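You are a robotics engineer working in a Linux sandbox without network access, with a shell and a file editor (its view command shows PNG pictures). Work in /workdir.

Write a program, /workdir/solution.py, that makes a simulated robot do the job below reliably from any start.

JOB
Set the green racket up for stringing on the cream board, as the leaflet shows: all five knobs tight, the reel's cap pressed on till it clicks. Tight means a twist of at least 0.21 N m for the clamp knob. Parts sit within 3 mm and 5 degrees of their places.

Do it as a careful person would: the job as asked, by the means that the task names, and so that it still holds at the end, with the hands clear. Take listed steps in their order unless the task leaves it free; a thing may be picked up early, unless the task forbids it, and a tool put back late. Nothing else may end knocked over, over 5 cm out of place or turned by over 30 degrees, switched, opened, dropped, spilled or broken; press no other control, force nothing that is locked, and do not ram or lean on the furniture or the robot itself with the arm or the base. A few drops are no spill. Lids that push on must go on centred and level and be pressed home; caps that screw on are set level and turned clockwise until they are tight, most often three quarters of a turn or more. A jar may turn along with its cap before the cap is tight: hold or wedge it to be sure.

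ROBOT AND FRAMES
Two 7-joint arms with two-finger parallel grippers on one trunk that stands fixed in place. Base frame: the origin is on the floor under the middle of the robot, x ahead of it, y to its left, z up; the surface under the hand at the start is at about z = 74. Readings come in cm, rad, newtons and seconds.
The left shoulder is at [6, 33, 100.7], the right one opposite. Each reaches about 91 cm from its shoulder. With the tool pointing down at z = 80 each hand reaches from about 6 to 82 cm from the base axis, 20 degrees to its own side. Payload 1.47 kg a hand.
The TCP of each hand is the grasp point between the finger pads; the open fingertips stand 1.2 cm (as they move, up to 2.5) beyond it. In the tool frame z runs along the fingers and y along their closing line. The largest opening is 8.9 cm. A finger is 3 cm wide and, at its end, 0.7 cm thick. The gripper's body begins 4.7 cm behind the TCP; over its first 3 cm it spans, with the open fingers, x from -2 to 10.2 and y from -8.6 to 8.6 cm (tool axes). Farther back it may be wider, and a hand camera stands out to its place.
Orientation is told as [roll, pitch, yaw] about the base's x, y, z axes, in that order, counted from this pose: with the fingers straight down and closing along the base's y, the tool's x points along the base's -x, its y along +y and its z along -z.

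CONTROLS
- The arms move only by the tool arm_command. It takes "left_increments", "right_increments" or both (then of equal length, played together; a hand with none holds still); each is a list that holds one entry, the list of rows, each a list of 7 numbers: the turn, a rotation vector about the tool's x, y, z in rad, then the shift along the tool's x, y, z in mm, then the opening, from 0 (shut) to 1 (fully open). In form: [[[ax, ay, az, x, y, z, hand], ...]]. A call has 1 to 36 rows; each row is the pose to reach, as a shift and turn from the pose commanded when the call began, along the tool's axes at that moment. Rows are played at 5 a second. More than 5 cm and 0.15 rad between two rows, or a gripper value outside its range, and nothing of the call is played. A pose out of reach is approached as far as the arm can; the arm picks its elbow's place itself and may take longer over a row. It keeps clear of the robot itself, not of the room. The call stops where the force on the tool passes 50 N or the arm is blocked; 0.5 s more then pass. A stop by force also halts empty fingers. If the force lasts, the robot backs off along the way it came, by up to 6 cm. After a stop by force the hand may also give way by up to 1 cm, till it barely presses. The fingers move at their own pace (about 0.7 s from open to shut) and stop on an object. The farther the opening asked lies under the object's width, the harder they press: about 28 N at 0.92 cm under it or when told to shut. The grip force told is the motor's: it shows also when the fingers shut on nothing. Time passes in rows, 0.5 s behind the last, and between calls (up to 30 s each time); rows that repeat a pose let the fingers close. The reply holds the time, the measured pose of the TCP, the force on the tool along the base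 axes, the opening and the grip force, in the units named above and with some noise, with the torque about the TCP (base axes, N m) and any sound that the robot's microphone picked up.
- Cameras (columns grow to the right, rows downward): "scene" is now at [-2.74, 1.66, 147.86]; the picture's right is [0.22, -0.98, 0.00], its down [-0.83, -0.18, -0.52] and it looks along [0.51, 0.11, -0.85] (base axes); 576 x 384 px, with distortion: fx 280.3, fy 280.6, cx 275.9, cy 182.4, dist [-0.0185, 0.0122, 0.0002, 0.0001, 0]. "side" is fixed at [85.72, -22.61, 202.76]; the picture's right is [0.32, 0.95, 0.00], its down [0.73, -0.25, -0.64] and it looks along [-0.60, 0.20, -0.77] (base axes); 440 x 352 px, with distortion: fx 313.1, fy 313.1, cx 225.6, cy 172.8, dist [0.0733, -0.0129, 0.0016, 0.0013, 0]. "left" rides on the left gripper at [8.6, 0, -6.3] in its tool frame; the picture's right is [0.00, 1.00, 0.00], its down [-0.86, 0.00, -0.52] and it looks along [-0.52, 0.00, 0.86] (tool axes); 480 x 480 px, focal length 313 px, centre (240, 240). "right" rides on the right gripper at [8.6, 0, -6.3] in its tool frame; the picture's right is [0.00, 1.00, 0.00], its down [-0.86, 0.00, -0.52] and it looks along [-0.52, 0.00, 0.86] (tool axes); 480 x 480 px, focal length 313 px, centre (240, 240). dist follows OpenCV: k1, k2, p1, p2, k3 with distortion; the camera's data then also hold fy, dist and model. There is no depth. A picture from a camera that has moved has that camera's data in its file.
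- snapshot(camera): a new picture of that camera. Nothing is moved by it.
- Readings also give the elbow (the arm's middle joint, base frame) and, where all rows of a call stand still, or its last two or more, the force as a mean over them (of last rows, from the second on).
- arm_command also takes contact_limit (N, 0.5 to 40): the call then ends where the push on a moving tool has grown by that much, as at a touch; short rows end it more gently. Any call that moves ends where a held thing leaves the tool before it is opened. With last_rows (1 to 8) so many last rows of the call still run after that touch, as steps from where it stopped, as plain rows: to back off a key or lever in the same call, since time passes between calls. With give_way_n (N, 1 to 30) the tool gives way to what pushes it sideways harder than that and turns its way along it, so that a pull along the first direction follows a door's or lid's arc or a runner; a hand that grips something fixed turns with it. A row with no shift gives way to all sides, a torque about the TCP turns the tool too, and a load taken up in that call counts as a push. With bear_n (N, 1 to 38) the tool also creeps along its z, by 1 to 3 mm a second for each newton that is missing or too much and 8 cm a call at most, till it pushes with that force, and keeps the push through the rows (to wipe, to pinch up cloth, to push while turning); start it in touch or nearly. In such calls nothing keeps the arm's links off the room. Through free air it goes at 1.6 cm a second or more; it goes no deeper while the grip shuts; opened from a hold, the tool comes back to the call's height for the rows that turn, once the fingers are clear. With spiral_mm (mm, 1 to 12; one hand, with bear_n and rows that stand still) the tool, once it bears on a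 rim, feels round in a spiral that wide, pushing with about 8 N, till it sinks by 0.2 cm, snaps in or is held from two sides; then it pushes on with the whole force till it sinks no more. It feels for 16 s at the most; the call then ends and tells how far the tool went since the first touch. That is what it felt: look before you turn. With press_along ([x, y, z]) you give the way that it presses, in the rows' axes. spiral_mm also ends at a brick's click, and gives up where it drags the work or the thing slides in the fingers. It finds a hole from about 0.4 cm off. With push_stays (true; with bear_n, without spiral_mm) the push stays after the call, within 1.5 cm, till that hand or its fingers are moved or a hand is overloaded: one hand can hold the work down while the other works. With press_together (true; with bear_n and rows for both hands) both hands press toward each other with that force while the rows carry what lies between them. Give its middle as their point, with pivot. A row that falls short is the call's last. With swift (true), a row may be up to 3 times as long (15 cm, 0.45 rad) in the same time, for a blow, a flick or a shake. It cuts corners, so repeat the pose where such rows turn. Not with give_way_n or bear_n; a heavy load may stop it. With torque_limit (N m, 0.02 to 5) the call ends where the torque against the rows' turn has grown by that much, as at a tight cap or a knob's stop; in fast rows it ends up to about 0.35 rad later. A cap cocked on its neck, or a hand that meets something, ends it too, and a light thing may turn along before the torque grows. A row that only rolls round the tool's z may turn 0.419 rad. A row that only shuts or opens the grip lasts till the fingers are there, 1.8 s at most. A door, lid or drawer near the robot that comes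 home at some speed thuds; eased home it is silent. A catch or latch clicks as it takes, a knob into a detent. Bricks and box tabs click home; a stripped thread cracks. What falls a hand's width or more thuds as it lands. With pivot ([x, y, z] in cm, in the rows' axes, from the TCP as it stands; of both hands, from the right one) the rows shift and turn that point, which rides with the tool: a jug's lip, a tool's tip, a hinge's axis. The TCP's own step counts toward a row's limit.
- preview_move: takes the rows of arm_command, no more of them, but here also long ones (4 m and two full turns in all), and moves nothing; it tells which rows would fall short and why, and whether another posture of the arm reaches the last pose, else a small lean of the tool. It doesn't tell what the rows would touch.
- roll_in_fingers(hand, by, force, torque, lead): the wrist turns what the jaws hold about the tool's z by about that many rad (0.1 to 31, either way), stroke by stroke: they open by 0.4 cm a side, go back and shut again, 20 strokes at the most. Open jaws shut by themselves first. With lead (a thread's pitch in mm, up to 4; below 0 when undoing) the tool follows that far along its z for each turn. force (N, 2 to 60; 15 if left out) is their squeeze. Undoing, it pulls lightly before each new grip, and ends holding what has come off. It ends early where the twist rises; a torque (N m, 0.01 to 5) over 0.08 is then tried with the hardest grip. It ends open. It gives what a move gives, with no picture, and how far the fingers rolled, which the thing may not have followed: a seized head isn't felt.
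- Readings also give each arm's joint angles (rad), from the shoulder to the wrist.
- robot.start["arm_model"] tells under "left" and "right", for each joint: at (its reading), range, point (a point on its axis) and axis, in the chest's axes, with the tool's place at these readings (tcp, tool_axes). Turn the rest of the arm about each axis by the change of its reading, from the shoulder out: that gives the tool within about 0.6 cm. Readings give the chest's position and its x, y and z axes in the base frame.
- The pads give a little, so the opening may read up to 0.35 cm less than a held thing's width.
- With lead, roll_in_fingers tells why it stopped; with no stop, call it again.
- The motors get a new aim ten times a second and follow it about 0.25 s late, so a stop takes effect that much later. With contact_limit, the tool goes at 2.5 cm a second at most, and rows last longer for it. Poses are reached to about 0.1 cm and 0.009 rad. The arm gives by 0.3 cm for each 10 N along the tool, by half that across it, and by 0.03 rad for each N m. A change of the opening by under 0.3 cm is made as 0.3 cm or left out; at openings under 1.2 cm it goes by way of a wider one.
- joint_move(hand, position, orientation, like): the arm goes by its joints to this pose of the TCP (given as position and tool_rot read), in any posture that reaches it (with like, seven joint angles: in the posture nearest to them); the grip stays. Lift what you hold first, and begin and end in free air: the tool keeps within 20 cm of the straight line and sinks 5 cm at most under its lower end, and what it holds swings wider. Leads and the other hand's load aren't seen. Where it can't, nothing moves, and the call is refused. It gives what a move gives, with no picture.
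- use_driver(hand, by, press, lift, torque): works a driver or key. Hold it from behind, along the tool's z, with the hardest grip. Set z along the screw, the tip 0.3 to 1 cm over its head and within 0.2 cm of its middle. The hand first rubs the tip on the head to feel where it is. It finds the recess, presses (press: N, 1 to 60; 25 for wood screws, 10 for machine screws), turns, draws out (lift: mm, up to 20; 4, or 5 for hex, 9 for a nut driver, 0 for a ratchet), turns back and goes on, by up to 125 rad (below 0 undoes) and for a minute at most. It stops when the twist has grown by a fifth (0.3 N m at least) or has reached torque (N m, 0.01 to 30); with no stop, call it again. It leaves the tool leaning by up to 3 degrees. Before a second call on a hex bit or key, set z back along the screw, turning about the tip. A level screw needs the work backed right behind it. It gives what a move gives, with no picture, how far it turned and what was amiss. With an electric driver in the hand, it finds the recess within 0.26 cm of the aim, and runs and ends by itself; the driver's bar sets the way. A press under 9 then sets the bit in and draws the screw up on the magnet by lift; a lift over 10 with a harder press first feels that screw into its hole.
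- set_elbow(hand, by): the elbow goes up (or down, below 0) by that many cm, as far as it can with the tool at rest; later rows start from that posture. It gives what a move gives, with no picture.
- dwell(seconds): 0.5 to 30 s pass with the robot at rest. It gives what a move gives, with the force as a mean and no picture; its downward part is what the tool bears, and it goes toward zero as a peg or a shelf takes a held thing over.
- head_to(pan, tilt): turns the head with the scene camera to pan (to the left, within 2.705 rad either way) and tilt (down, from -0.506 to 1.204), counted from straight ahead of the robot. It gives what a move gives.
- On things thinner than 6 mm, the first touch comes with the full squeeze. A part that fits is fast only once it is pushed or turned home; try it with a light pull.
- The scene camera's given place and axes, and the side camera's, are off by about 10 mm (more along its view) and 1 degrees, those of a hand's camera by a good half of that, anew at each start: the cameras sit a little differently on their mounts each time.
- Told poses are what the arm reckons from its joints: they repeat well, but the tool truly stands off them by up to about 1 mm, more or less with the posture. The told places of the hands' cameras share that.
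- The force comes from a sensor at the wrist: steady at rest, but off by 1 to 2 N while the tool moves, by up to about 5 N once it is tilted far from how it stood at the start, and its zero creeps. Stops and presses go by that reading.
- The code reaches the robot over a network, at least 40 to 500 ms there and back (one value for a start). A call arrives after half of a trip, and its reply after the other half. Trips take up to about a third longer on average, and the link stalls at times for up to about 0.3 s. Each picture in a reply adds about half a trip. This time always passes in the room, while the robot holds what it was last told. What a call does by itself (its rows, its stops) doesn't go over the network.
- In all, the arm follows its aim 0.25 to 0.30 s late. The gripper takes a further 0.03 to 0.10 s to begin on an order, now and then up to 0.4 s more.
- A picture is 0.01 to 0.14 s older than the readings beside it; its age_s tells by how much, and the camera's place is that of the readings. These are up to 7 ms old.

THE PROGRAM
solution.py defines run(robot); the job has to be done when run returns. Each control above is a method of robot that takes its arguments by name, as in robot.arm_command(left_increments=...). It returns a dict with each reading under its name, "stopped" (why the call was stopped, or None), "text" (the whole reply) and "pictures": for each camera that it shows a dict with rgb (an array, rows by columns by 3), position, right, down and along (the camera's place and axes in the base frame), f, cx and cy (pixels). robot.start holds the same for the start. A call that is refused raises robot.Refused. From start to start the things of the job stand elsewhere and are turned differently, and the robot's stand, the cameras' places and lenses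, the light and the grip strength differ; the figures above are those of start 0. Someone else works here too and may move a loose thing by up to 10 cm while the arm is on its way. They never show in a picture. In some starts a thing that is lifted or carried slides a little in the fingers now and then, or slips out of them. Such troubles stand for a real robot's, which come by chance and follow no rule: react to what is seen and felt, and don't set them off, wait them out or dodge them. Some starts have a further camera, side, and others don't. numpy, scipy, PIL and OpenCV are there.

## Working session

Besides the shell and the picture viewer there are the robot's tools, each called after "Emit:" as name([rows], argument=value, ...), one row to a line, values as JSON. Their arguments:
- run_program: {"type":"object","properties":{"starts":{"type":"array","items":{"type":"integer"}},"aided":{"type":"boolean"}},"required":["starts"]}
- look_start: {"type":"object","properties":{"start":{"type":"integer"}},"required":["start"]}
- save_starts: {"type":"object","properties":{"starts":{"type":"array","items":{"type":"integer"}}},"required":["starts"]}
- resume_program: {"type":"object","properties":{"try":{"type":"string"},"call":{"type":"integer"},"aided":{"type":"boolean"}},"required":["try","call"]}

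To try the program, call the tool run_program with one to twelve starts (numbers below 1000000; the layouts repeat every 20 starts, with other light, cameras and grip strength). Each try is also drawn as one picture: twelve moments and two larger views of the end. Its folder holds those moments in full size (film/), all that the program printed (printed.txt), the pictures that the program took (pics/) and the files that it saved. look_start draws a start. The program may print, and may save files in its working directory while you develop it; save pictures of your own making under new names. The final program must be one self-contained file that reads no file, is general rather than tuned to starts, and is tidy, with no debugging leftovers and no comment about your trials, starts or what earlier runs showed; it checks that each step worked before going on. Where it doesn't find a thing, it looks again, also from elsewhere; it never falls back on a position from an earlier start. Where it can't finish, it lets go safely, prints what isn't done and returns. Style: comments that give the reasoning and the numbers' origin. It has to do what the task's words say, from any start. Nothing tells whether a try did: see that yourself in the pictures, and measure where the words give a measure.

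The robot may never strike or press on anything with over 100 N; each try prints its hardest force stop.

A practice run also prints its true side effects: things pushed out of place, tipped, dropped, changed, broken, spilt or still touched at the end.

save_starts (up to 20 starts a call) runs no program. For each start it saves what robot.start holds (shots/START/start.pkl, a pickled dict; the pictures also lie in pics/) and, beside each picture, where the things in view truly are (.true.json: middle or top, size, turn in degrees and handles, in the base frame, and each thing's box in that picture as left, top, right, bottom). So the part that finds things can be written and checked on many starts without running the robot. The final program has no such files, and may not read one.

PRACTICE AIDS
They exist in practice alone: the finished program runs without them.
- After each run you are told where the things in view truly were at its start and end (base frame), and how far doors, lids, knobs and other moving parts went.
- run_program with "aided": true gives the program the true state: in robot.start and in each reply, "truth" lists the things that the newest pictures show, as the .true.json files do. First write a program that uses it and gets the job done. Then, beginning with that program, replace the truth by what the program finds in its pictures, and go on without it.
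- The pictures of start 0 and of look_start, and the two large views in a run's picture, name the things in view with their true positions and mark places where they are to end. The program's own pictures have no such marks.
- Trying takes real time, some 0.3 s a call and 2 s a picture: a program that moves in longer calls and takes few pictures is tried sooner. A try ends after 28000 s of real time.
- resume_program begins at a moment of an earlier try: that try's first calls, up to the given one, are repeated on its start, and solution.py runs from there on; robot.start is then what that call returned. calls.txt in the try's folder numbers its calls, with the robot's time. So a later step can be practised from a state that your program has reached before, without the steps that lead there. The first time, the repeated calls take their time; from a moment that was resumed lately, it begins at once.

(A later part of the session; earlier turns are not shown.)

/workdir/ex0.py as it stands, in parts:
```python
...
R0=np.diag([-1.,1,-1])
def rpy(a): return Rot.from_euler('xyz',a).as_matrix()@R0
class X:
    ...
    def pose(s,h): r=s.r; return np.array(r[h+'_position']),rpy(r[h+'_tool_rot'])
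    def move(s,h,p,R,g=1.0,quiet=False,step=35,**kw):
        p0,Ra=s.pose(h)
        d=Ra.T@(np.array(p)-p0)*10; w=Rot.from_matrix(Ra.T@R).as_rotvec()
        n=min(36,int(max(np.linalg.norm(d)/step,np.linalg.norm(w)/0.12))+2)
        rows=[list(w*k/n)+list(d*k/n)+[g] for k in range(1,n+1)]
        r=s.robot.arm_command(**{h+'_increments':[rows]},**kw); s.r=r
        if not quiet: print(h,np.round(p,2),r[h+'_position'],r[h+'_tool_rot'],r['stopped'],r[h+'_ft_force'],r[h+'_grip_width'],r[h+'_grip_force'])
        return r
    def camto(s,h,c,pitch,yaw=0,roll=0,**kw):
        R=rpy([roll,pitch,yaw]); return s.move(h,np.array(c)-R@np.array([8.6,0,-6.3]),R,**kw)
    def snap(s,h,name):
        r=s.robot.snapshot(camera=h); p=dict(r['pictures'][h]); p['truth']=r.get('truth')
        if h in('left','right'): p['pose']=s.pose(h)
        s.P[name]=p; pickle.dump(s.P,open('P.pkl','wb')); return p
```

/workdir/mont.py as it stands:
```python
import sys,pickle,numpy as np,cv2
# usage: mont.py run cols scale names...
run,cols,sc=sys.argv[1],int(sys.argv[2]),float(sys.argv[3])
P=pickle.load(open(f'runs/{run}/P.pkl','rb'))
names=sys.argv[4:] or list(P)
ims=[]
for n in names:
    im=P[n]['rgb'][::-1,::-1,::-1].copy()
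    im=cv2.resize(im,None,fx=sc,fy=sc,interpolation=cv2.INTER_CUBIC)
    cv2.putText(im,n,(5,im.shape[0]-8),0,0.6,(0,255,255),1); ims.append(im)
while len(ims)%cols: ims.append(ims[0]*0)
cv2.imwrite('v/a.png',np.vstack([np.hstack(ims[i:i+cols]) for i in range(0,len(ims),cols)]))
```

View /workdir/v/b.png

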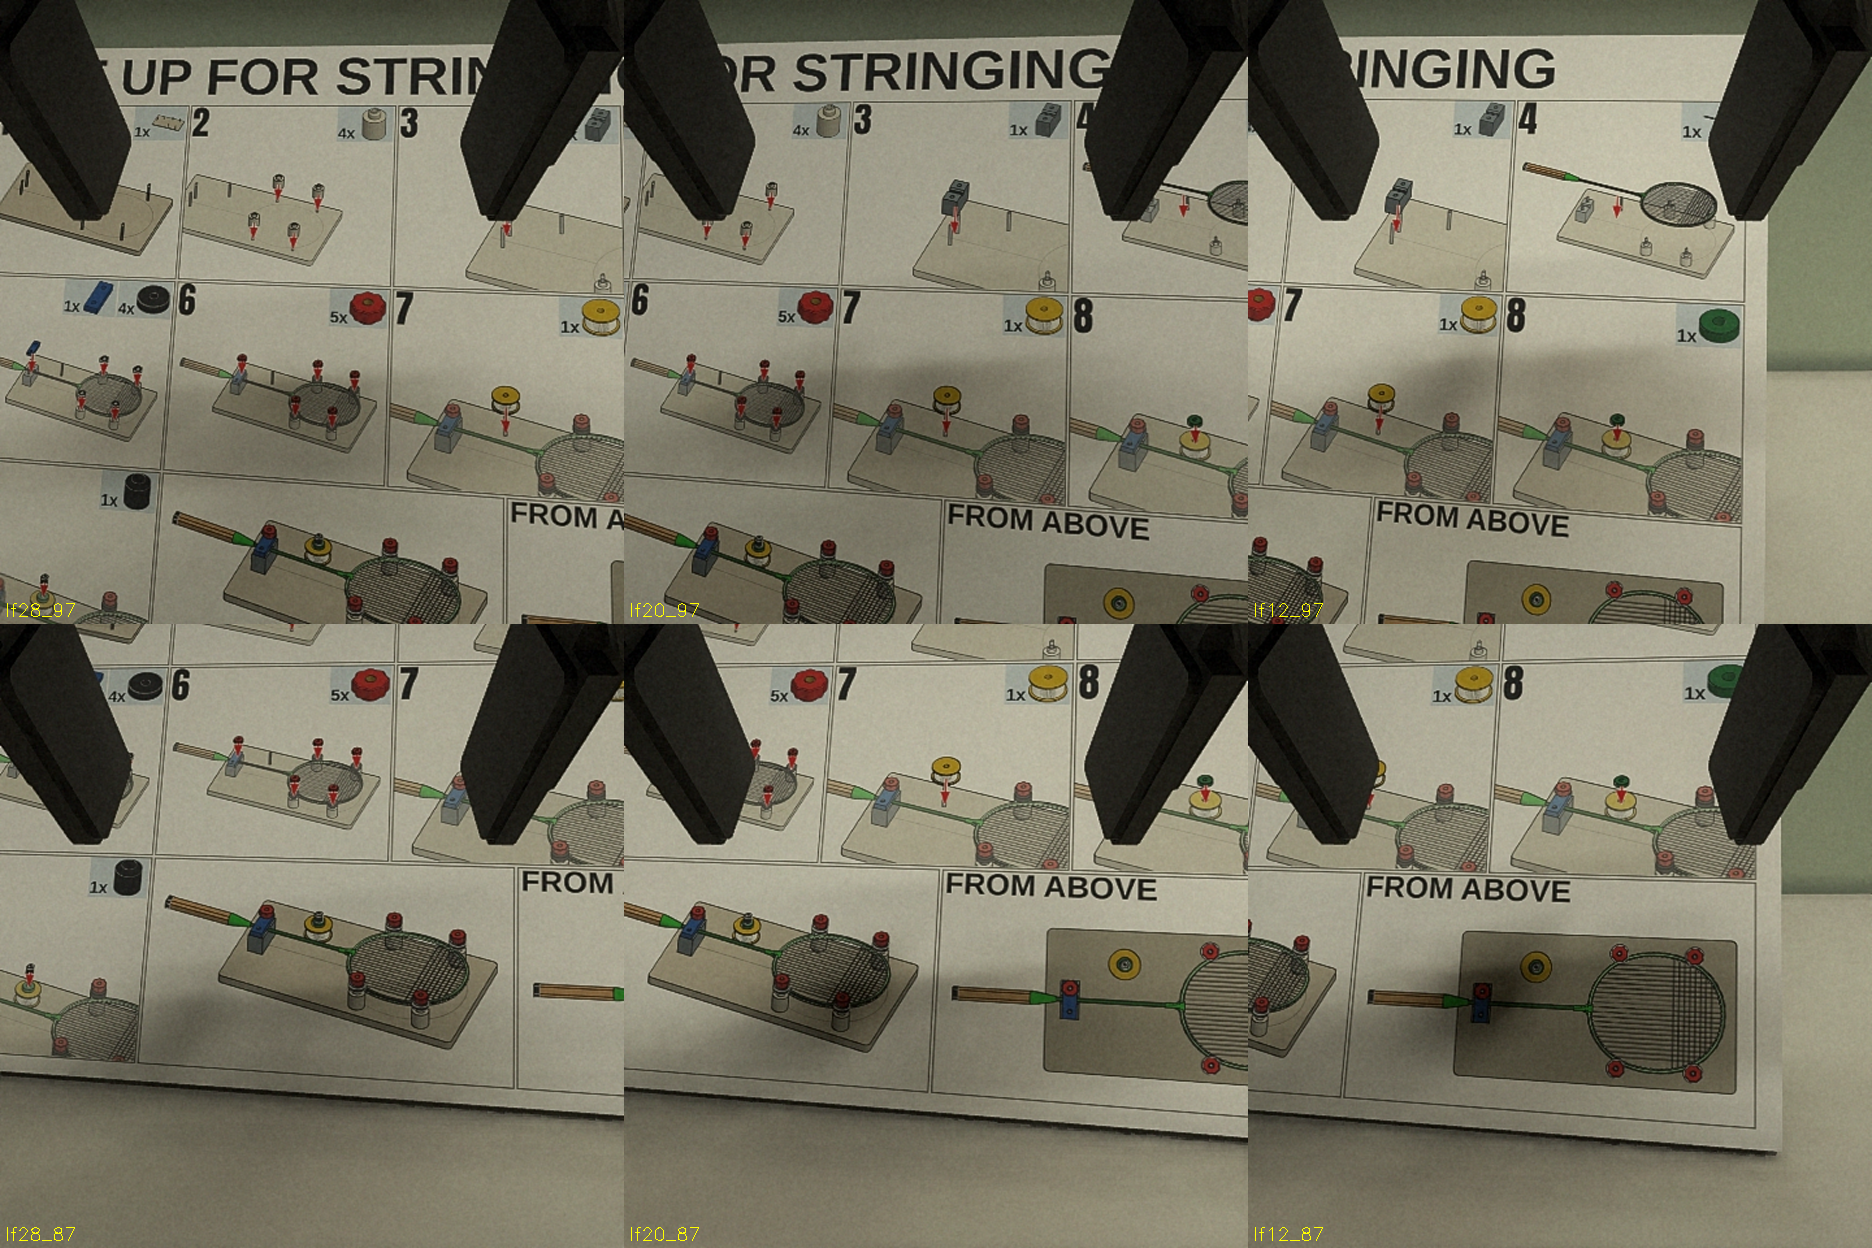

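View /workdir/v/a.png

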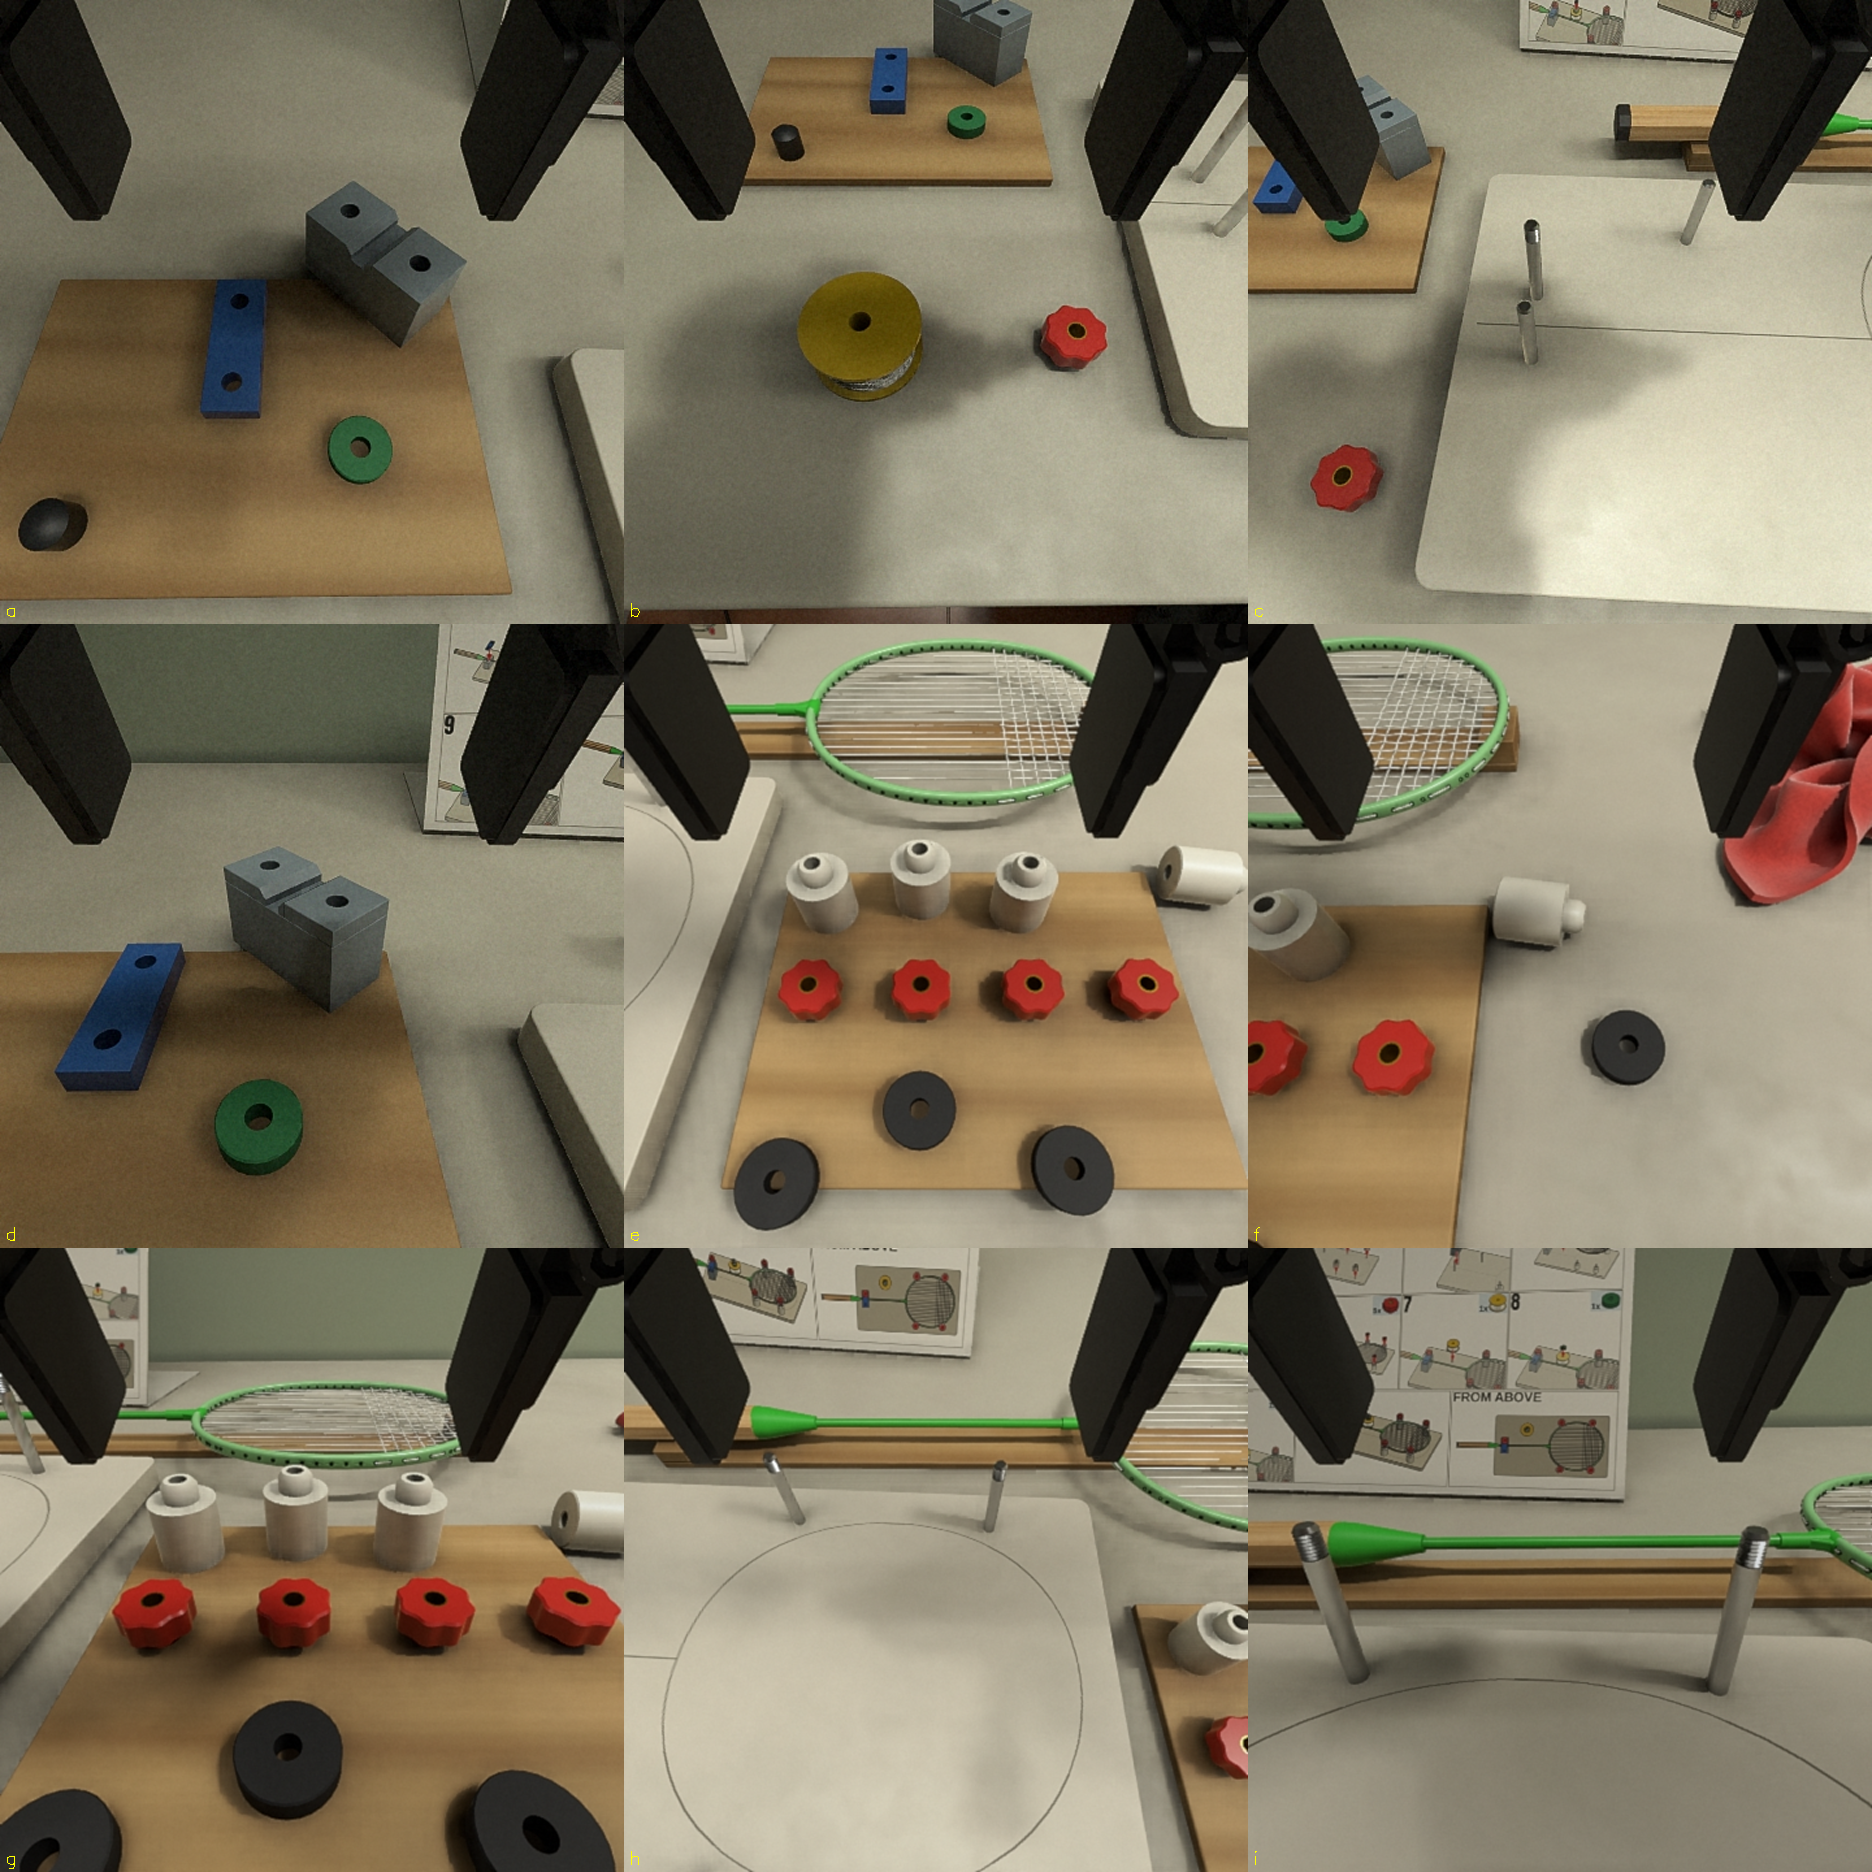

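```bash
cd /workdir; cat ex0.py > solution.py; cat >> solution.py <<'E'
def run(robot):
    x=X(robot)
    def err(h,p,R):
        q,Q=x.pose(h); return np.round((q-p)*10,2),np.round(Rot.from_matrix(Q@R.T).as_rotvec()*1000,1)
    h='right'
    for tgt in ([26,-46,82],[26.3,-46,80]):
        tgt=np.array(tgt,float)
        for i in range(4):
            x.move(h,tgt,R0,quiet=True); print('err',*err(h,tgt,R0))
        x.r=robot.dwell(seconds=1.0); print('dw',*err(h,tgt,R0))
    for g in (1.0,0.8,0.6,0.45,0.38,0.2,0.0):
        x.move(h,[26.3,-46,77.2],R0,g=g,quiet=True)
        x.move(h,[26.3,-46,77.2],R0,g=g,quiet=True)
        r=x.move(h,[26.3,-46,74.8],R0,g=g,step=1.5,contact_limit=3,quiet=True)
        print(g,r['right_position'],r['right_ft_force'],r['right_grip_width'],r['stopped'],r['clock'])
        r=x.r=robot.dwell(seconds=0.5); print('    ',r['right_position'],r['right_ft_force'])
        x.move(h,[26.3,-46,78],R0,g=g,quiet=True)
    print(r['text'])
    x.move(h,[30,-20,100],R0)
    x.move(h,[40,-5,95],R0)
    # look at the right hand from the left camera
    x.camto('left',[40,26,100],-0.9,-np.pi/2)
    x.snap('left','a')
    x.move(h,[40,-5,95],rpy([0,0,-np.pi/2]))
    x.snap('left','b')
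    x.move(h,[40,-5,95],rpy([0,0,-np.pi/2]),g=0.38)
    x.snap('left','c')
    x.move(h,[40,-5,95],rpy([0,0,-np.pi]),g=0.38)
    x.snap('left','d')
    print(x.r['text'])
    r=robot.preview_move(right_increments=[[[0,0,0,400,0,0,1],[0,0,0,-400,0,0,1],[0,0,3,0,0,0,1]]])
    print(r)
E
```

```text
(no output)
```

Emit:
run_program(starts=[0])

```text
start 0: the program ran to its end; ended at 80 s after 56 calls; force stops 0; side effects: none; picture: runs/004_start0/film.png
truly, at the start (base frame, cm): stringing board middle [37.3, 22.1, 78.3], turned -93.0 degrees; part-strung racket middle [56.5, 3.4, 77.1], turned -90.0 degrees; frame post middle [38.3, -9.1, 77.1], turned -90.0 degrees; clamp pad middle [23.8, -8.8, 75.3], turned -117.0 degrees; frame post middle [39.3, -14.8, 77.1], turned 134.0 degrees; clamp pad middle [26.7, -14.9, 75.3], turned -90.0 degrees; frame post middle [38.3, -20.7, 77.1], turned -90.0 degrees; clamp pad middle [24.3, -21.6, 75.3], turned 81.0 degrees; frame post middle [40.4, -32.7, 75.6], turned 171.0 degrees; clamp pad middle [33.4, -36.9, 74.5], turned -144.0 degrees; shaft saddle middle [56.3, 55.9, 77.0], turned -47.0 degrees; shaft bar middle [52.5, 63.0, 75.4], turned -90.0 degrees; string reel middle [29.7, 63.2, 75.5], turned 18.0 degrees; brake ring middle [47.4, 57.2, 75.2], turned -101.0 degrees; clamp knob middle [32.5, -9.1, 75.7], turned 90.0 degrees; clamp knob middle [32.5, -14.9, 75.7], turned 90.0 degrees
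truly, at the end (base frame, cm): stringing board middle [37.3, 22.1, 78.3], turned -93.0 degrees; part-strung racket middle [56.5, 3.4, 77.1], turned -90.0 degrees; frame post middle [38.3, -9.1, 77.1], turned -90.0 degrees; clamp pad middle [23.8, -8.8, 75.3], turned -117.0 degrees; frame post middle [39.3, -14.8, 77.1], turned 134.0 degrees; clamp pad middle [26.7, -14.9, 75.3], turned -90.0 degrees; frame post middle [38.3, -20.7, 77.1], turned -90.0 degrees; clamp pad middle [24.3, -21.6, 75.3], turned 81.0 degrees; frame post middle [40.4, -32.7, 75.6], turned 171.0 degrees; clamp pad middle [33.4, -36.9, 74.5], turned -144.0 degrees; shaft saddle middle [56.3, 55.9, 77.0], turned -47.0 degrees; shaft bar middle [52.5, 63.0, 75.4], turned -90.0 degrees; string reel middle [29.7, 63.2, 75.5], turned 18.0 degrees; brake ring middle [47.4, 57.2, 75.2], turned -101.0 degrees; clamp knob middle [32.5, -9.1, 75.7], turned 90.0 degrees; clamp knob middle [32.5, -14.9, 75.7], turned 90.0 degrees
clock: 60.8
left_position: [40.74, 21.99, 103.16]
left_tool_rot: [0.0, -0.002, 0.001]
left_ft_force: [0.3, -0.2, 0.1]
left_mean force: [0.24, -0.15, 0.08]
left_torque: [0.03, 0.04, 0.01]
left_grip_width: 8.88
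left_grip_force: 0.0
left_joint angles: [1.435, -0.677, -0.857, 2.21, -0.499, 1.435, -2.365]
left_elbow: [7.81, 49.1, 125.69]
right_position: [26.31, -46.04, 76.43]
right_tool_rot: [0.0, 0.0, 0.0]
right_ft_force: [0.2, -0.2, 0.7]
right_mean force: [0.1, -0.13, 0.75]
right_torque: [0.03, 0.02, 0.0]
right_grip_width: 0.0
right_grip_force: 22.6
right_joint angles: [0.487, -0.775, -1.389, 2.95, -1.21, 0.827, -2.913]
right_elbow: [-9.11, -46.81, 122.32]
chest position: [0.02, -0.01, 100.69]
chest axes: [[1.0, 0.0, 0.0], [0.0, 1.0, 0.0], [0.0, 0.0, 1.0]]
head pan, tilt: [0.218, 1.019]
right [ 30 -20 100] [30.05, -20.08, 100.14] [0.003, -0.002, 0.0] None [-0.2, -0.4, 0.3] 8.88 0.1
right [40 -5 95] [39.97, -5.02, 95.02] [0.002, 0.003, 0.002] None [0.5, 0.2, 0.8] 8.88 0.2
left [ 40.    15.72 102.82] [40.09, 16.89, 103.08] [-0.167, -0.712, -1.117] None [0.1, -0.7, 0.1] 8.88 0.0
right [40 -5 95] [40.0, -5.06, 95.0] [0.002, 0.0, -1.578] None [0.3, 0.1, 0.1] 8.88 0.1
right [40 -5 95] [40.03, -4.93, 95.01] [-0.003, 0.0, -1.567] None [-0.2, -0.1, 0.2] 3.4 0.0
right [40 -5 95] [40.04, -5.07, 95.03] [0.002, 0.0, 3.14] None [-0.4, -0.1, 0.6] 3.4 0.2
clock: 79.8
left_position: [40.09, 16.88, 103.08]
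left_tool_rot: [-0.167, -0.712, -1.119]
left_ft_force: [0.2, -0.5, 0.2]
left_torque: [0.08, 0.02, -0.01]
left_grip_width: 8.88
left_grip_force: 0.0
left_joint angles: [1.948, -2.018, -0.871, 2.471, -1.208, 1.623, -3.058]
left_elbow: [19.98, 57.4, 91.12]
right_position: [40.04, -5.07, 95.03]
right_tool_rot: [0.002, 0.0, 3.14]
right_ft_force: [-0.4, -0.1, 0.6]
right_torque: [0.0, -0.07, -0.01]
right_grip_width: 3.4
right_grip_force: 0.2
right_joint angles: [0.901, -0.079, -0.208, 2.176, -0.021, 1.042, 0.707]
right_elbow: [8.6, -31.51, 130.32]
right joints allow a turn about the tool's z of: [2.269, -3.665]
chest position: [0.02, -0.01, 100.69]
chest axes: [[1.0, 0.0, 0.0], [0.0, 1.0, 0.0], [0.0, 0.0, 1.0]]
head pan, tilt: [0.218, 1.019]
{'stopped': None, 'text': 'right hand would fall short: row 1, 2 (row 1: the arm is stretched; short by 10.2 cm and 0.0 rad; another posture of the arm reaches the last pose)', 'right hand would fall short': 'row 1, 2 (row 1: the arm is stretched; short by 10.2 cm and 0.0 rad; another posture of the arm reaches the last pose)', 'pictures': {}}
```

```bash
cd /workdir; head -26 runs/004_start0/printed.txt | cut -c1-260; python3 mont.py 004_start0 4 1
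```

```text
err [-0.4  0.2  0. ] [5. 0. 2.]
err [-0.2  0.   0.4] [0. 0. 0.]
err [-0.2  0.   0.4] [0. 0. 0.]
err [ 0.   0.  -0.7] [0. 0. 0.]
dw [ 0.  -0.1 -0.6] [0. 0. 0.]
err [ 0.3 -0.6 -0.4] [-9.  2. -2.]
err [0.1 0.5 0.1] [0. 2. 0.]
err [-0.1  0.3  0.2] [ 2. -7.  0.]
err [ 0.2 -0.9 -0.1] [ 0.  2. -2.]
dw [ 0.3 -0.9  0. ] [0. 2. 0.]
1.0 [26.31, -45.98, 75.24] [-0.1, -0.3, 1.0] 8.88 stopped in row 17 (right hand): the force on the tool changed by as much as was asked; the commanded pose now lies on the row's line, as far along as the tool got 20.3
     [26.31, -45.97, 75.24] [-0.2, -0.4, 0.8]
0.8 [26.34, -46.04, 75.84] [0.3, -0.1, 0.4] 7.07 stopped in row 12 (right hand): the force on the tool changed by as much as was asked; the commanded pose now lies on the row's line, as far along as the tool got 27.6
     [26.34, -46.03, 75.83] [0.3, -0.2, 0.6]
0.6 [26.33, -45.95, 76.25] [-0.4, -0.2, 1.1] 5.29 stopped in row 9 (right hand): the force on the tool changed by as much as was asked; the commanded pose now lies on the row's line, as far along as the tool got 34.3
     [26.35, -46.06, 76.25] [-0.3, 0.1, 0.2]
0.45 [26.32, -46.01, 76.43] [0.2, 0.0, 0.3] 4.0 stopped in row 7 (right hand): the force on the tool changed by as much as was asked; the commanded pose now lies on the row's line, as far along as the tool got 40.7
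     [26.31, -46.01, 76.44] [0.2, -0.1, 0.9]
0.38 [26.31, -46.0, 76.46] [-0.1, -0.3, 0.5] 3.4 stopped in row 7 (right hand): the force on the tool changed by as much as was asked; the commanded pose now lies on the row's line, as far along as the tool got 47.0
     [26.31, -45.99, 76.46] [-0.2, -0.3, 0.6]
0.2 [26.32, -45.95, 76.53] [0.2, 0.2, 0.6] 1.81 stopped in row 7 (right hand): the force on the tool changed by as much as was asked; the commanded pose now lies on the row's line, as far along as the tool got 53.3
     [26.31, -45.95, 76.53] [0.1, 0.0, 0.3]
0.0 [26.31, -46.04, 76.43] [0.0, -0.1, 1.2] 0.0 stopped in row 8 (right hand): the force on the tool changed by as much as was asked; the commanded pose now lies on the row's line, as far along as the tool got 59.7
     [26.31, -46.04, 76.43] [0.2, -0.2, 0.7]
clock: 60.8
left_position: [40.74, 21.99, 103.16]
```

View /workdir/v/a.png

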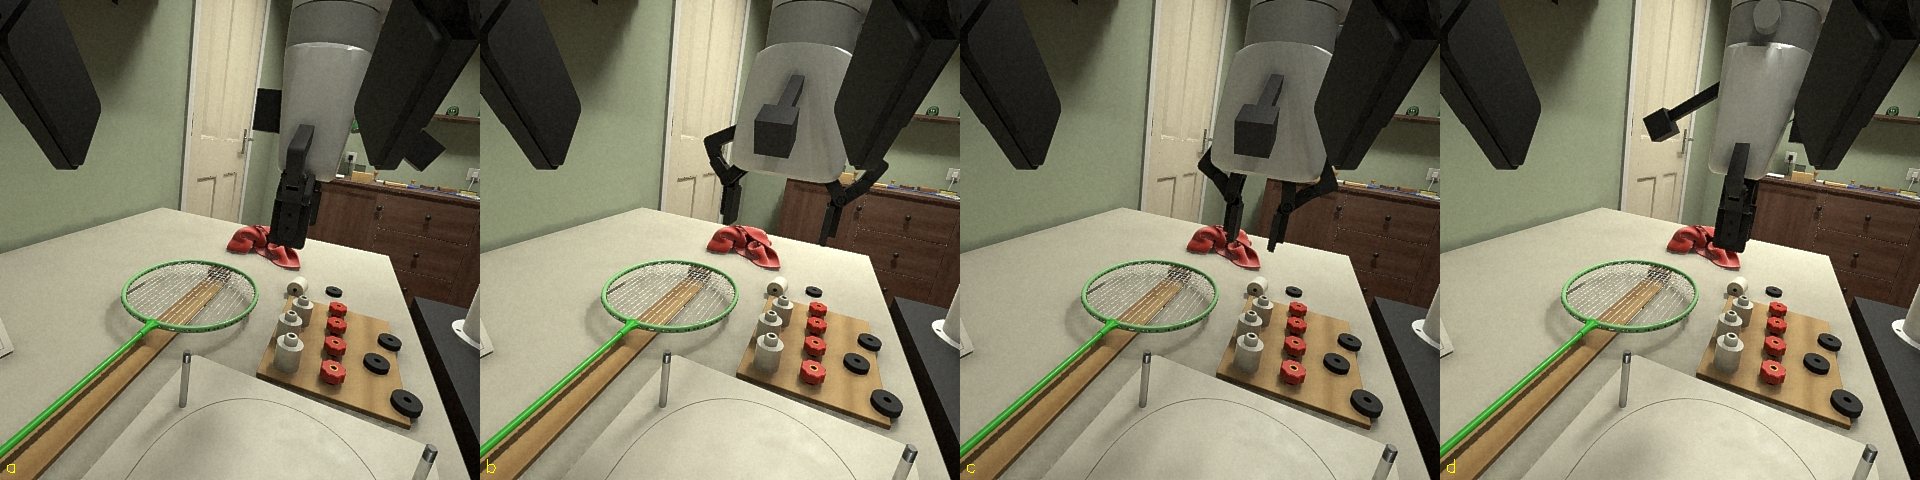

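```bash
cd /workdir; mkdir -p src; cat > ex1.py <<'E'
import numpy as np, os, pickle, sys
from scipy.spatial.transform import Rotation as Rot
R0=np.diag([-1.,1,-1])
def rot(v): return Rot.from_rotvec(np.asarray(v,float)).as_matrix()
def rv(R): return Rot.from_matrix(R).as_rotvec()
def rpy(a): return Rot.from_euler('xyz',a).as_matrix()@R0
def Rz(a): return rot([0,0,a])
def split(R):
    z=R[:,2]; ax=np.cross([0,0,-1.],z); s=np.linalg.norm(ax)
    t=ax/max(s,1e-12)*np.arctan2(s,-z[2]); Q=rot(t).T@R@R0
    return t,np.arctan2(Q[1,0],Q[0,0])
CAM=np.array([8.6,0,-6.3])
class X:
    def __init__(s,robot): s.robot=robot; s.r=robot.start; s.n=0; s.P={}; s.g={'left':1.,'right':1.}
    def pose(s,h): r=s.r; return np.array(r[h+'_position']),rpy(r[h+'_tool_rot'])
    def move(s,h,p,R,g=None,quiet=True,step=4.0,**kw):
        p=np.array(p,float); sg=1 if h=='left' else -1
        if g is not None: s.g[h]=g
        p0,Ra=s.pose(h); t0,y0=split(Ra); t1,y1=split(R)
        az=np.arctan2(p[1]-33*sg,p[0]-6); az0=np.arctan2(p0[1]-33*sg,p0[0]-6)
        q7=s.r[h+'_joint angles'][6]
        dy=min((y1-y0+2*np.pi*k for k in(-1,0,1)),key=lambda d:abs(q7+sg*(d-(az-az0))) if abs(d)>0.5 else 0)
        n=int(max(np.linalg.norm(p-p0)/step,(abs(dy)+np.linalg.norm(t1-t0))/0.13))+1
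        path=[(p0+(p-p0)*k/n,rot(t0+(t1-t0)*k/n)@Rz(y0+dy*k/n)@R0) for k in range(1,n+1)]
        m=-(-n//22) if abs(dy)>2.8 else -(-n//36); c=-(-n//m)
        for i in range(0,n,c):
            pa,Ra=s.pose(h)
            rows=[list(rv(Ra.T@Q))+list(Ra.T@(q-pa)*10)+[s.g[h]] for q,Q in path[i:i+c]]
            r=s.r=s.robot.arm_command(**{h+'_increments':[rows]},**kw)
            if r['stopped']: break
        q,Q=s.pose(h)
        if not quiet or (not kw and (r['stopped'] or np.linalg.norm(q-p)>0.5 or np.linalg.norm(rv(Q@R.T))>0.03)): s.say(h,np.round(p,2))
        return r
    def say(s,h,tag=''):
        r=s.r; print(tag,h[0],r[h+'_position'],r[h+'_tool_rot'],'F',r[h+'_ft_force'],'T',r[h+'_torque'],'w',r[h+'_grip_width'],r[h+'_grip_force'],(r['stopped'] or '')[:150],[ (k,v) for k,v in r.items() if 'sound' in k or 'heard' in k] or '')
    def fine(s,h,p,R,tol=0.04,n=5):
        for i in range(n):
            s.move(h,p,R); q,Q=s.pose(h)
            if np.linalg.norm((q-p)[:2])<tol and abs(q[2]-p[2])<0.1: break
    def look(s,h,tgt,d,yaw,off,name,pitch=None):
        # the camera d from the target, off rad from the vertical, on the camera's side
        R=rpy([0,(0.42-off) if pitch is None else pitch,yaw])
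        c=np.array(tgt,float)+d*(Rz(yaw)@np.array([-np.sin(off),0,np.cos(off)]))
        s.move(h,c-R@CAM,R); return s.snap(h,name)
    def snap(s,h,name):
        s.r=s.robot.dwell(seconds=0.5)
        r=s.robot.snapshot(camera=h); p=dict(r['pictures'][h]); p['truth']=r.get('truth'); p['hand']=h
        if h in('left','right'): p['pose']=s.pose(h); p['w']=s.r[h+'_grip_width']; p['q']=s.r[h+'_joint angles']
        s.P[name]=p; pickle.dump(s.P,open('P.pkl','wb')); return p
E
cat ex1.py > solution.py; cat >> solution.py <<'E'
def run(robot):
    x=X(robot); H=np.pi/2
    x.move('left',[35,55,105],R0)
    h='right'
    for i,(yaw,off,d,t) in enumerate([(0,.4,28,(38,10)),(-H,.4,28,(37,8)),(-2*H,.3,28,(36,10)),(-3*H,.5,30,(37,14)),(-H,0.1,30,(37,12)),(-0.6,.8,26,(38,10))]):
        x.look(h,[*t,76],d,yaw,off,f'rb{i}')
    for i,(yaw,off,d,t) in enumerate([(0,.8,17,(47.5,2.5)),(-H,.8,17,(47.5,2.5)),(-2*H,.8,17,(27,3.5)),(-H,.8,17,(27,3.5))]):
        x.look(h,[*t,81],d,yaw,off,f'rs{i}')
    x.move(h,[35,-15,98],rpy([0,0,-H]))
    for i,(yaw,off,d,t) in enumerate([(0,.5,18,(35,-15)),(-H,.5,18,(35,-15)),(-2*H,.9,20,(33,-15)),(-3*H,.4,18,(28,-15)),(-H,.5,17,(38,-33)),(-2*H,.5,17,(38,-33))]):
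        x.look(h,[*t,78],d,yaw,off,f'rp{i}')
    x.move(h,[45,-15,98],rpy([0,0,-H]))
    for i,(yaw,off,d,t) in enumerate([(0,.3,25,(56,-17)),(-H,.4,25,(56,-17)),(-3*H,.5,25,(56,-17)),(0,.9,24,(56,-6))]):
        x.look(h,[*t,77],d,yaw,off,f'rr{i}')
    x.move(h,[35,-40,105],rpy([0,0,-0.5]))
    h='left'
    for i,(yaw,off,d,t) in enumerate([(0,.4,28,(38,14)),(H,.4,30,(37,28)),(2*H,.3,28,(36,16)),(3*H,.5,30,(37,14)),(H,0.1,32,(37,22)),(0.6,.6,28,(38,35))]):
        x.look(h,[*t,76],d,yaw,off,f'lb{i}')
    for i,(yaw,off,d,t) in enumerate([(0,.8,17,(39,44)),(H,.8,17,(39,44)),(0,.8,17,(46,34)),(H,.8,17,(46,34))]):
        x.look(h,[*t,80],d,yaw,off,f'ls{i}')
    x.move(h,[45,50,98],rpy([0,0,H]))
    for i,(yaw,off,d,t) in enumerate([(0,.5,18,(53,59)),(H,.5,18,(53,59)),(2*H,.5,18,(53,59)),(3*H,.9,18,(50,64)),(H,.7,16,(46,67)),(H,.6,17,(30,60)),(2*H,.9,18,(30,59))]):
        x.look(h,[*t,77],d,yaw,off,f'lp{i}')
    x.move(h,[45,40,98],rpy([0,0,H]))
    for i,(yaw,off,d,t) in enumerate([(0,.3,25,(56,24)),(H,.4,25,(56,24)),(0,.9,24,(56,22))]):
        x.look(h,[*t,77],d,yaw,off,f'lr{i}')
E
```

```text
(no output)
```

Emit:
run_program(starts=[0], aided=true)

```text
start 0: the program ran to its end; ended at 229 s after 132 calls; force stops 0; side effects: none; picture: runs/005_start0/film.png
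truly, at the start (base frame, cm): stringing board middle [37.3, 22.1, 78.3], turned -93.0 degrees; part-strung racket middle [56.5, 3.4, 77.1], turned -90.0 degrees; frame post middle [38.3, -9.1, 77.1], turned -90.0 degrees; clamp pad middle [23.8, -8.8, 75.3], turned -117.0 degrees; frame post middle [39.3, -14.8, 77.1], turned 134.0 degrees; clamp pad middle [26.7, -14.9, 75.3], turned -90.0 degrees; frame post middle [38.3, -20.7, 77.1], turned -90.0 degrees; clamp pad middle [24.3, -21.6, 75.3], turned 81.0 degrees; frame post middle [40.4, -32.7, 75.6], turned 171.0 degrees; clamp pad middle [33.4, -36.9, 74.5], turned -144.0 degrees; shaft saddle middle [56.3, 55.9, 77.0], turned -47.0 degrees; shaft bar middle [52.5, 63.0, 75.4], turned -90.0 degrees; string reel middle [29.7, 63.2, 75.5], turned 18.0 degrees; brake ring middle [47.4, 57.2, 75.2], turned -101.0 degrees; clamp knob middle [32.5, -9.1, 75.7], turned 90.0 degrees; clamp knob middle [32.5, -14.9, 75.7], turned 90.0 degrees
truly, at the end (base frame, cm): stringing board middle [37.3, 22.1, 78.3], turned -93.0 degrees; part-strung racket middle [56.5, 3.4, 77.1], turned -90.0 degrees; frame post middle [38.3, -9.1, 77.1], turned -90.0 degrees; clamp pad middle [23.8, -8.8, 75.3], turned -117.0 degrees; frame post middle [39.3, -14.8, 77.1], turned 134.0 degrees; clamp pad middle [26.7, -14.9, 75.3], turned -90.0 degrees; frame post middle [38.3, -20.7, 77.1], turned -90.0 degrees; clamp pad middle [24.3, -21.6, 75.3], turned 81.0 degrees; frame post middle [40.4, -32.7, 75.6], turned 171.0 degrees; clamp pad middle [33.4, -36.9, 74.5], turned -144.0 degrees; shaft saddle middle [56.3, 55.9, 77.0], turned -47.0 degrees; shaft bar middle [52.5, 63.0, 75.4], turned -90.0 degrees; string reel middle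 [29.7, 63.2, 75.5], turned 18.0 degrees; brake ring middle [47.4, 57.2, 75.2], turned -101.0 degrees; clamp knob middle [32.5, -9.1, 75.7], turned 90.0 degrees; clamp knob middle [32.5, -14.9, 75.7], turned 90.0 degrees
```

```bash
cd /workdir; python3 mont.py 005_start0 7 0.56
```

```text
(no output)
```

View /workdir/v/a.png

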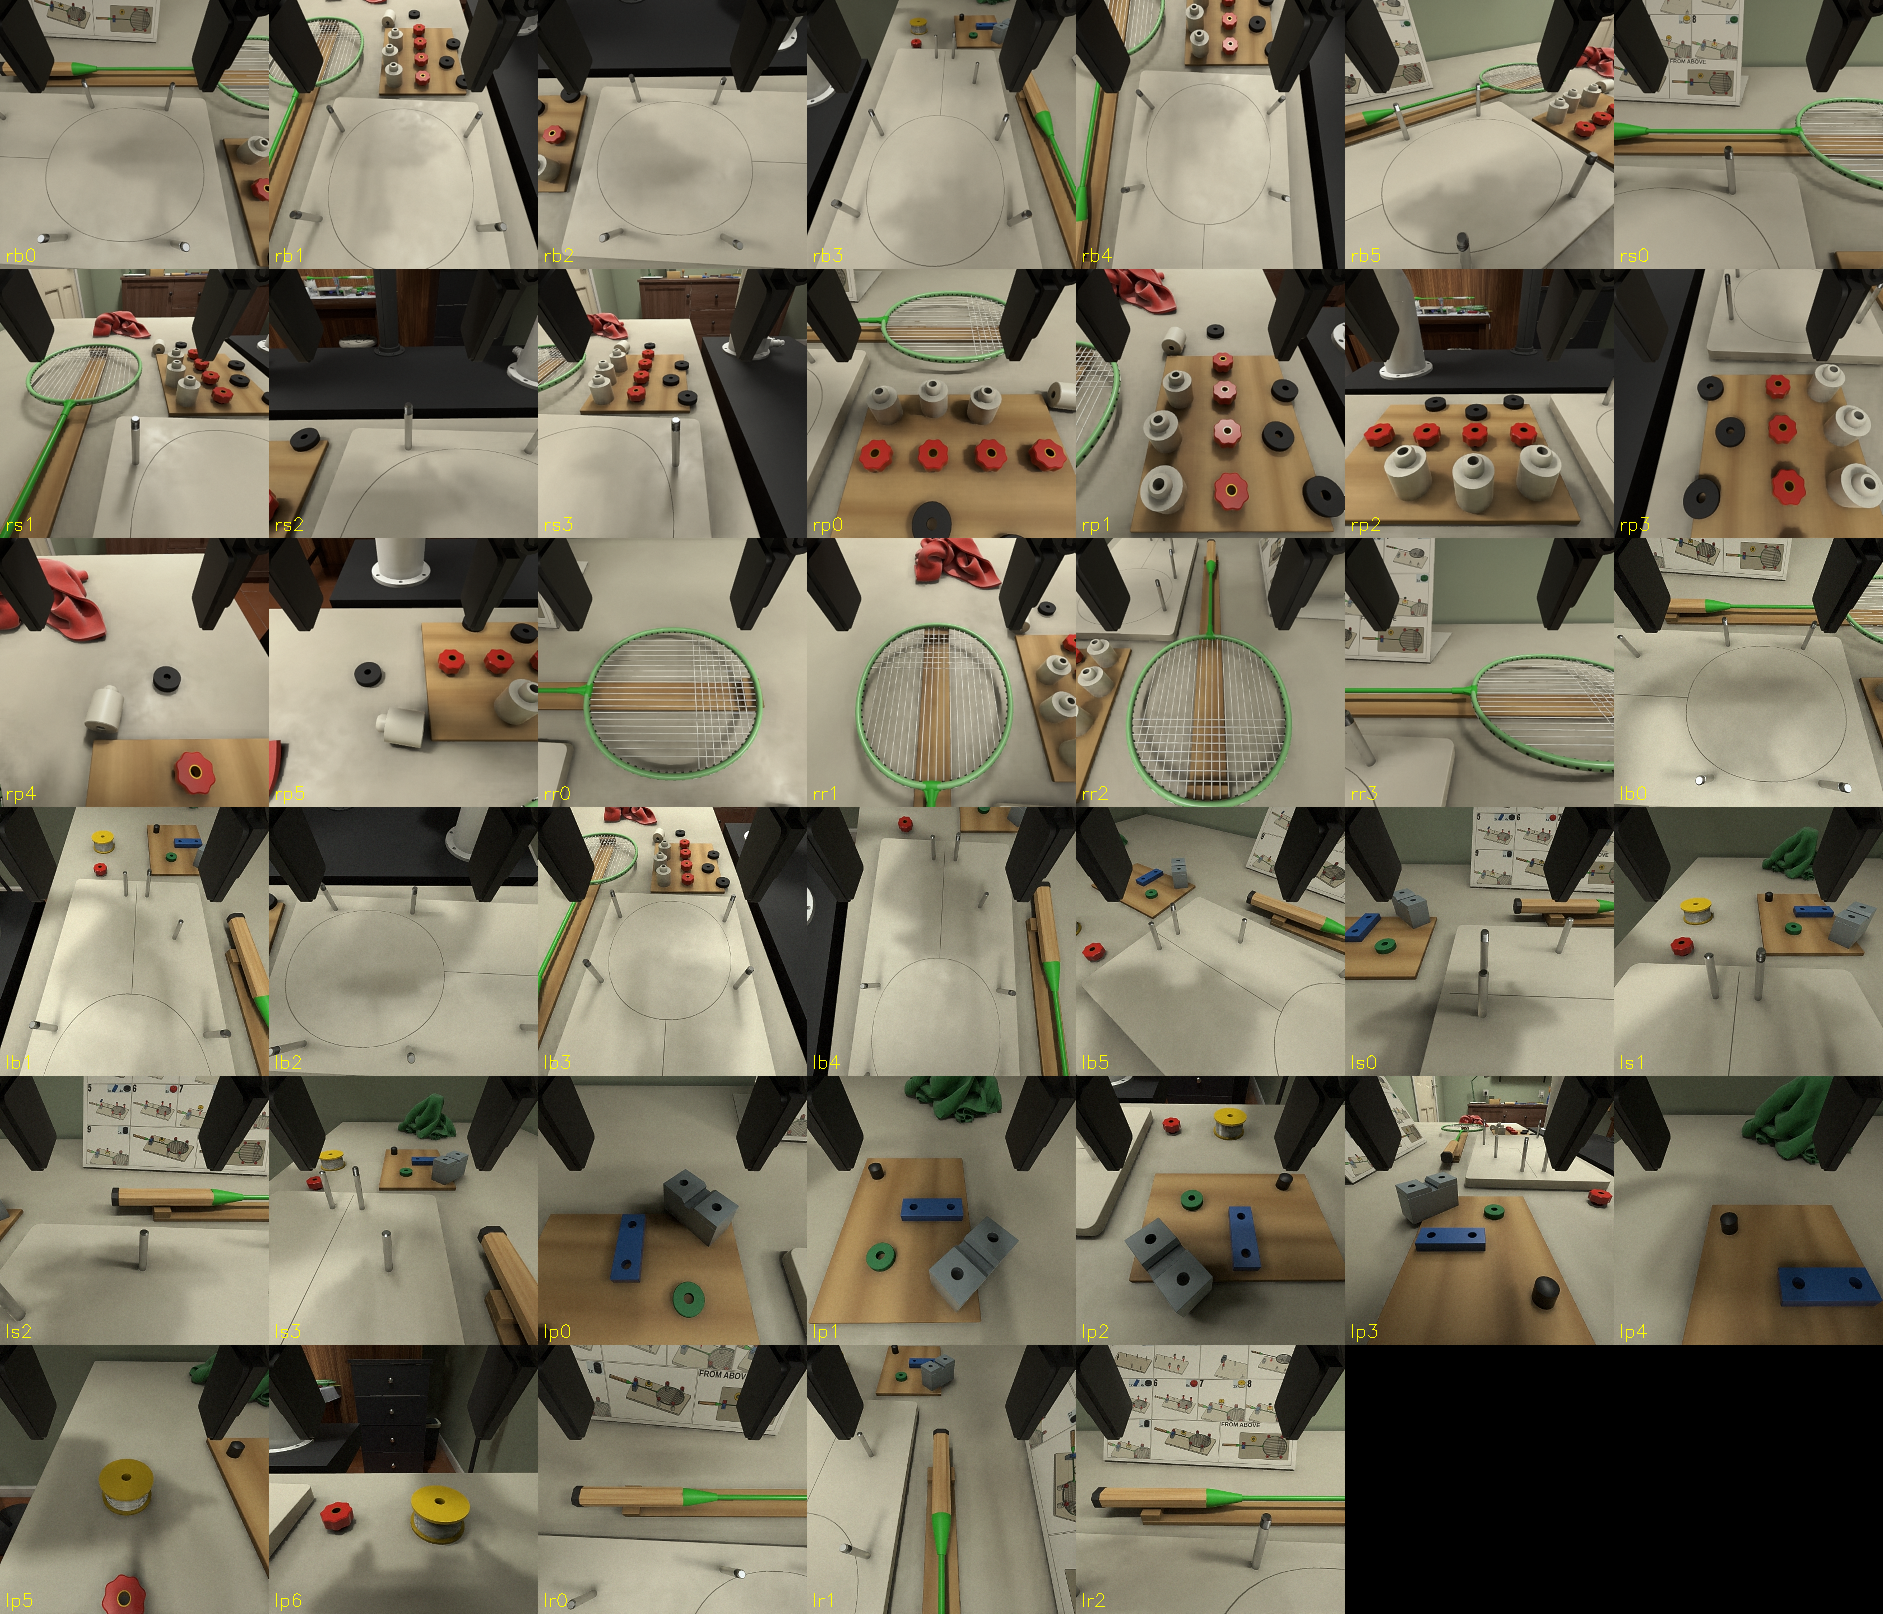

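```bash
cd /workdir; cat > geo.py <<'E'
import numpy as np, cv2, pickle
from scipy.spatial.transform import Rotation as Rot
from scipy.ndimage import map_coordinates
from scipy.optimize import least_squares
def rot(v): return Rot.from_rotvec(np.asarray(v,float)).as_matrix()
def load(run): return pickle.load(open(f'runs/{run}/P.pkl','rb'))
class Cam:
    def __init__(s,p,he=np.zeros(8)):
        R=np.array([p['right'],p['down'],p['along']],float).T
        u,_,vt=np.linalg.svd(R); R=u@vt
        s.p=np.array(p['position'])+R@he[3:6]; s.R=R@rot(he[:3]); s.f=p['f']*(1+he[6]); s.k=he[7]; s.c=np.array([p['cx'],p['cy']])-0.5; s.rgb=p['rgb']
    def proj(s,P):
        q=(np.asarray(P,float)-s.p)@s.R; u=q[...,:2]/np.maximum(q[...,2:],1e-3)
        return u*(1+s.k*(u**2).sum(-1,keepdims=True))*s.f+s.c
    def ray(s,uv):
        u=(np.asarray(uv,float)-s.c)/s.f; u=u/(1+s.k*(u**2).sum(-1,keepdims=True))
        d=np.concatenate([u,np.ones(u.shape[:-1]+(1,))],-1)@s.R.T
        return d/np.linalg.norm(d,axis=-1,keepdims=True)
    def on(s,uv,z):
        d=s.ray(uv); return s.p+d*((z-s.p[2])/d[...,2:])
def ortho(c,z,x0,x1,y0,y1,res):
    X,Y=np.meshgrid(np.arange(x1,x0,-res),np.arange(y1,y0,-res),indexing='ij')
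    uv=c.proj(np.dstack([X,Y,X*0+z])).astype(np.float32)
    return cv2.remap(c.rgb,uv[...,0],uv[...,1],cv2.INTER_CUBIC)
def tri(cs,uvs):
    A=np.zeros((3,3));b=np.zeros(3)
    for c,uv in zip(cs,uvs):
        d=c.ray(uv);M=np.eye(3)-np.outer(d,d);A+=M;b+=M@c.p
    return np.linalg.solve(A,b)
E
python3 -c "
from geo import *
P=load('005_start0')
ims=[ortho(Cam(P[n]),76,22,53,-6,50,0.07) for n in ('rb0','rb3','lb1','lb3')]
cv2.imwrite('v/a.png',np.vstack([np.hstack(ims[:2]),np.hstack(ims[2:])])[...,::-1])
"
```

```text
(no output)
```

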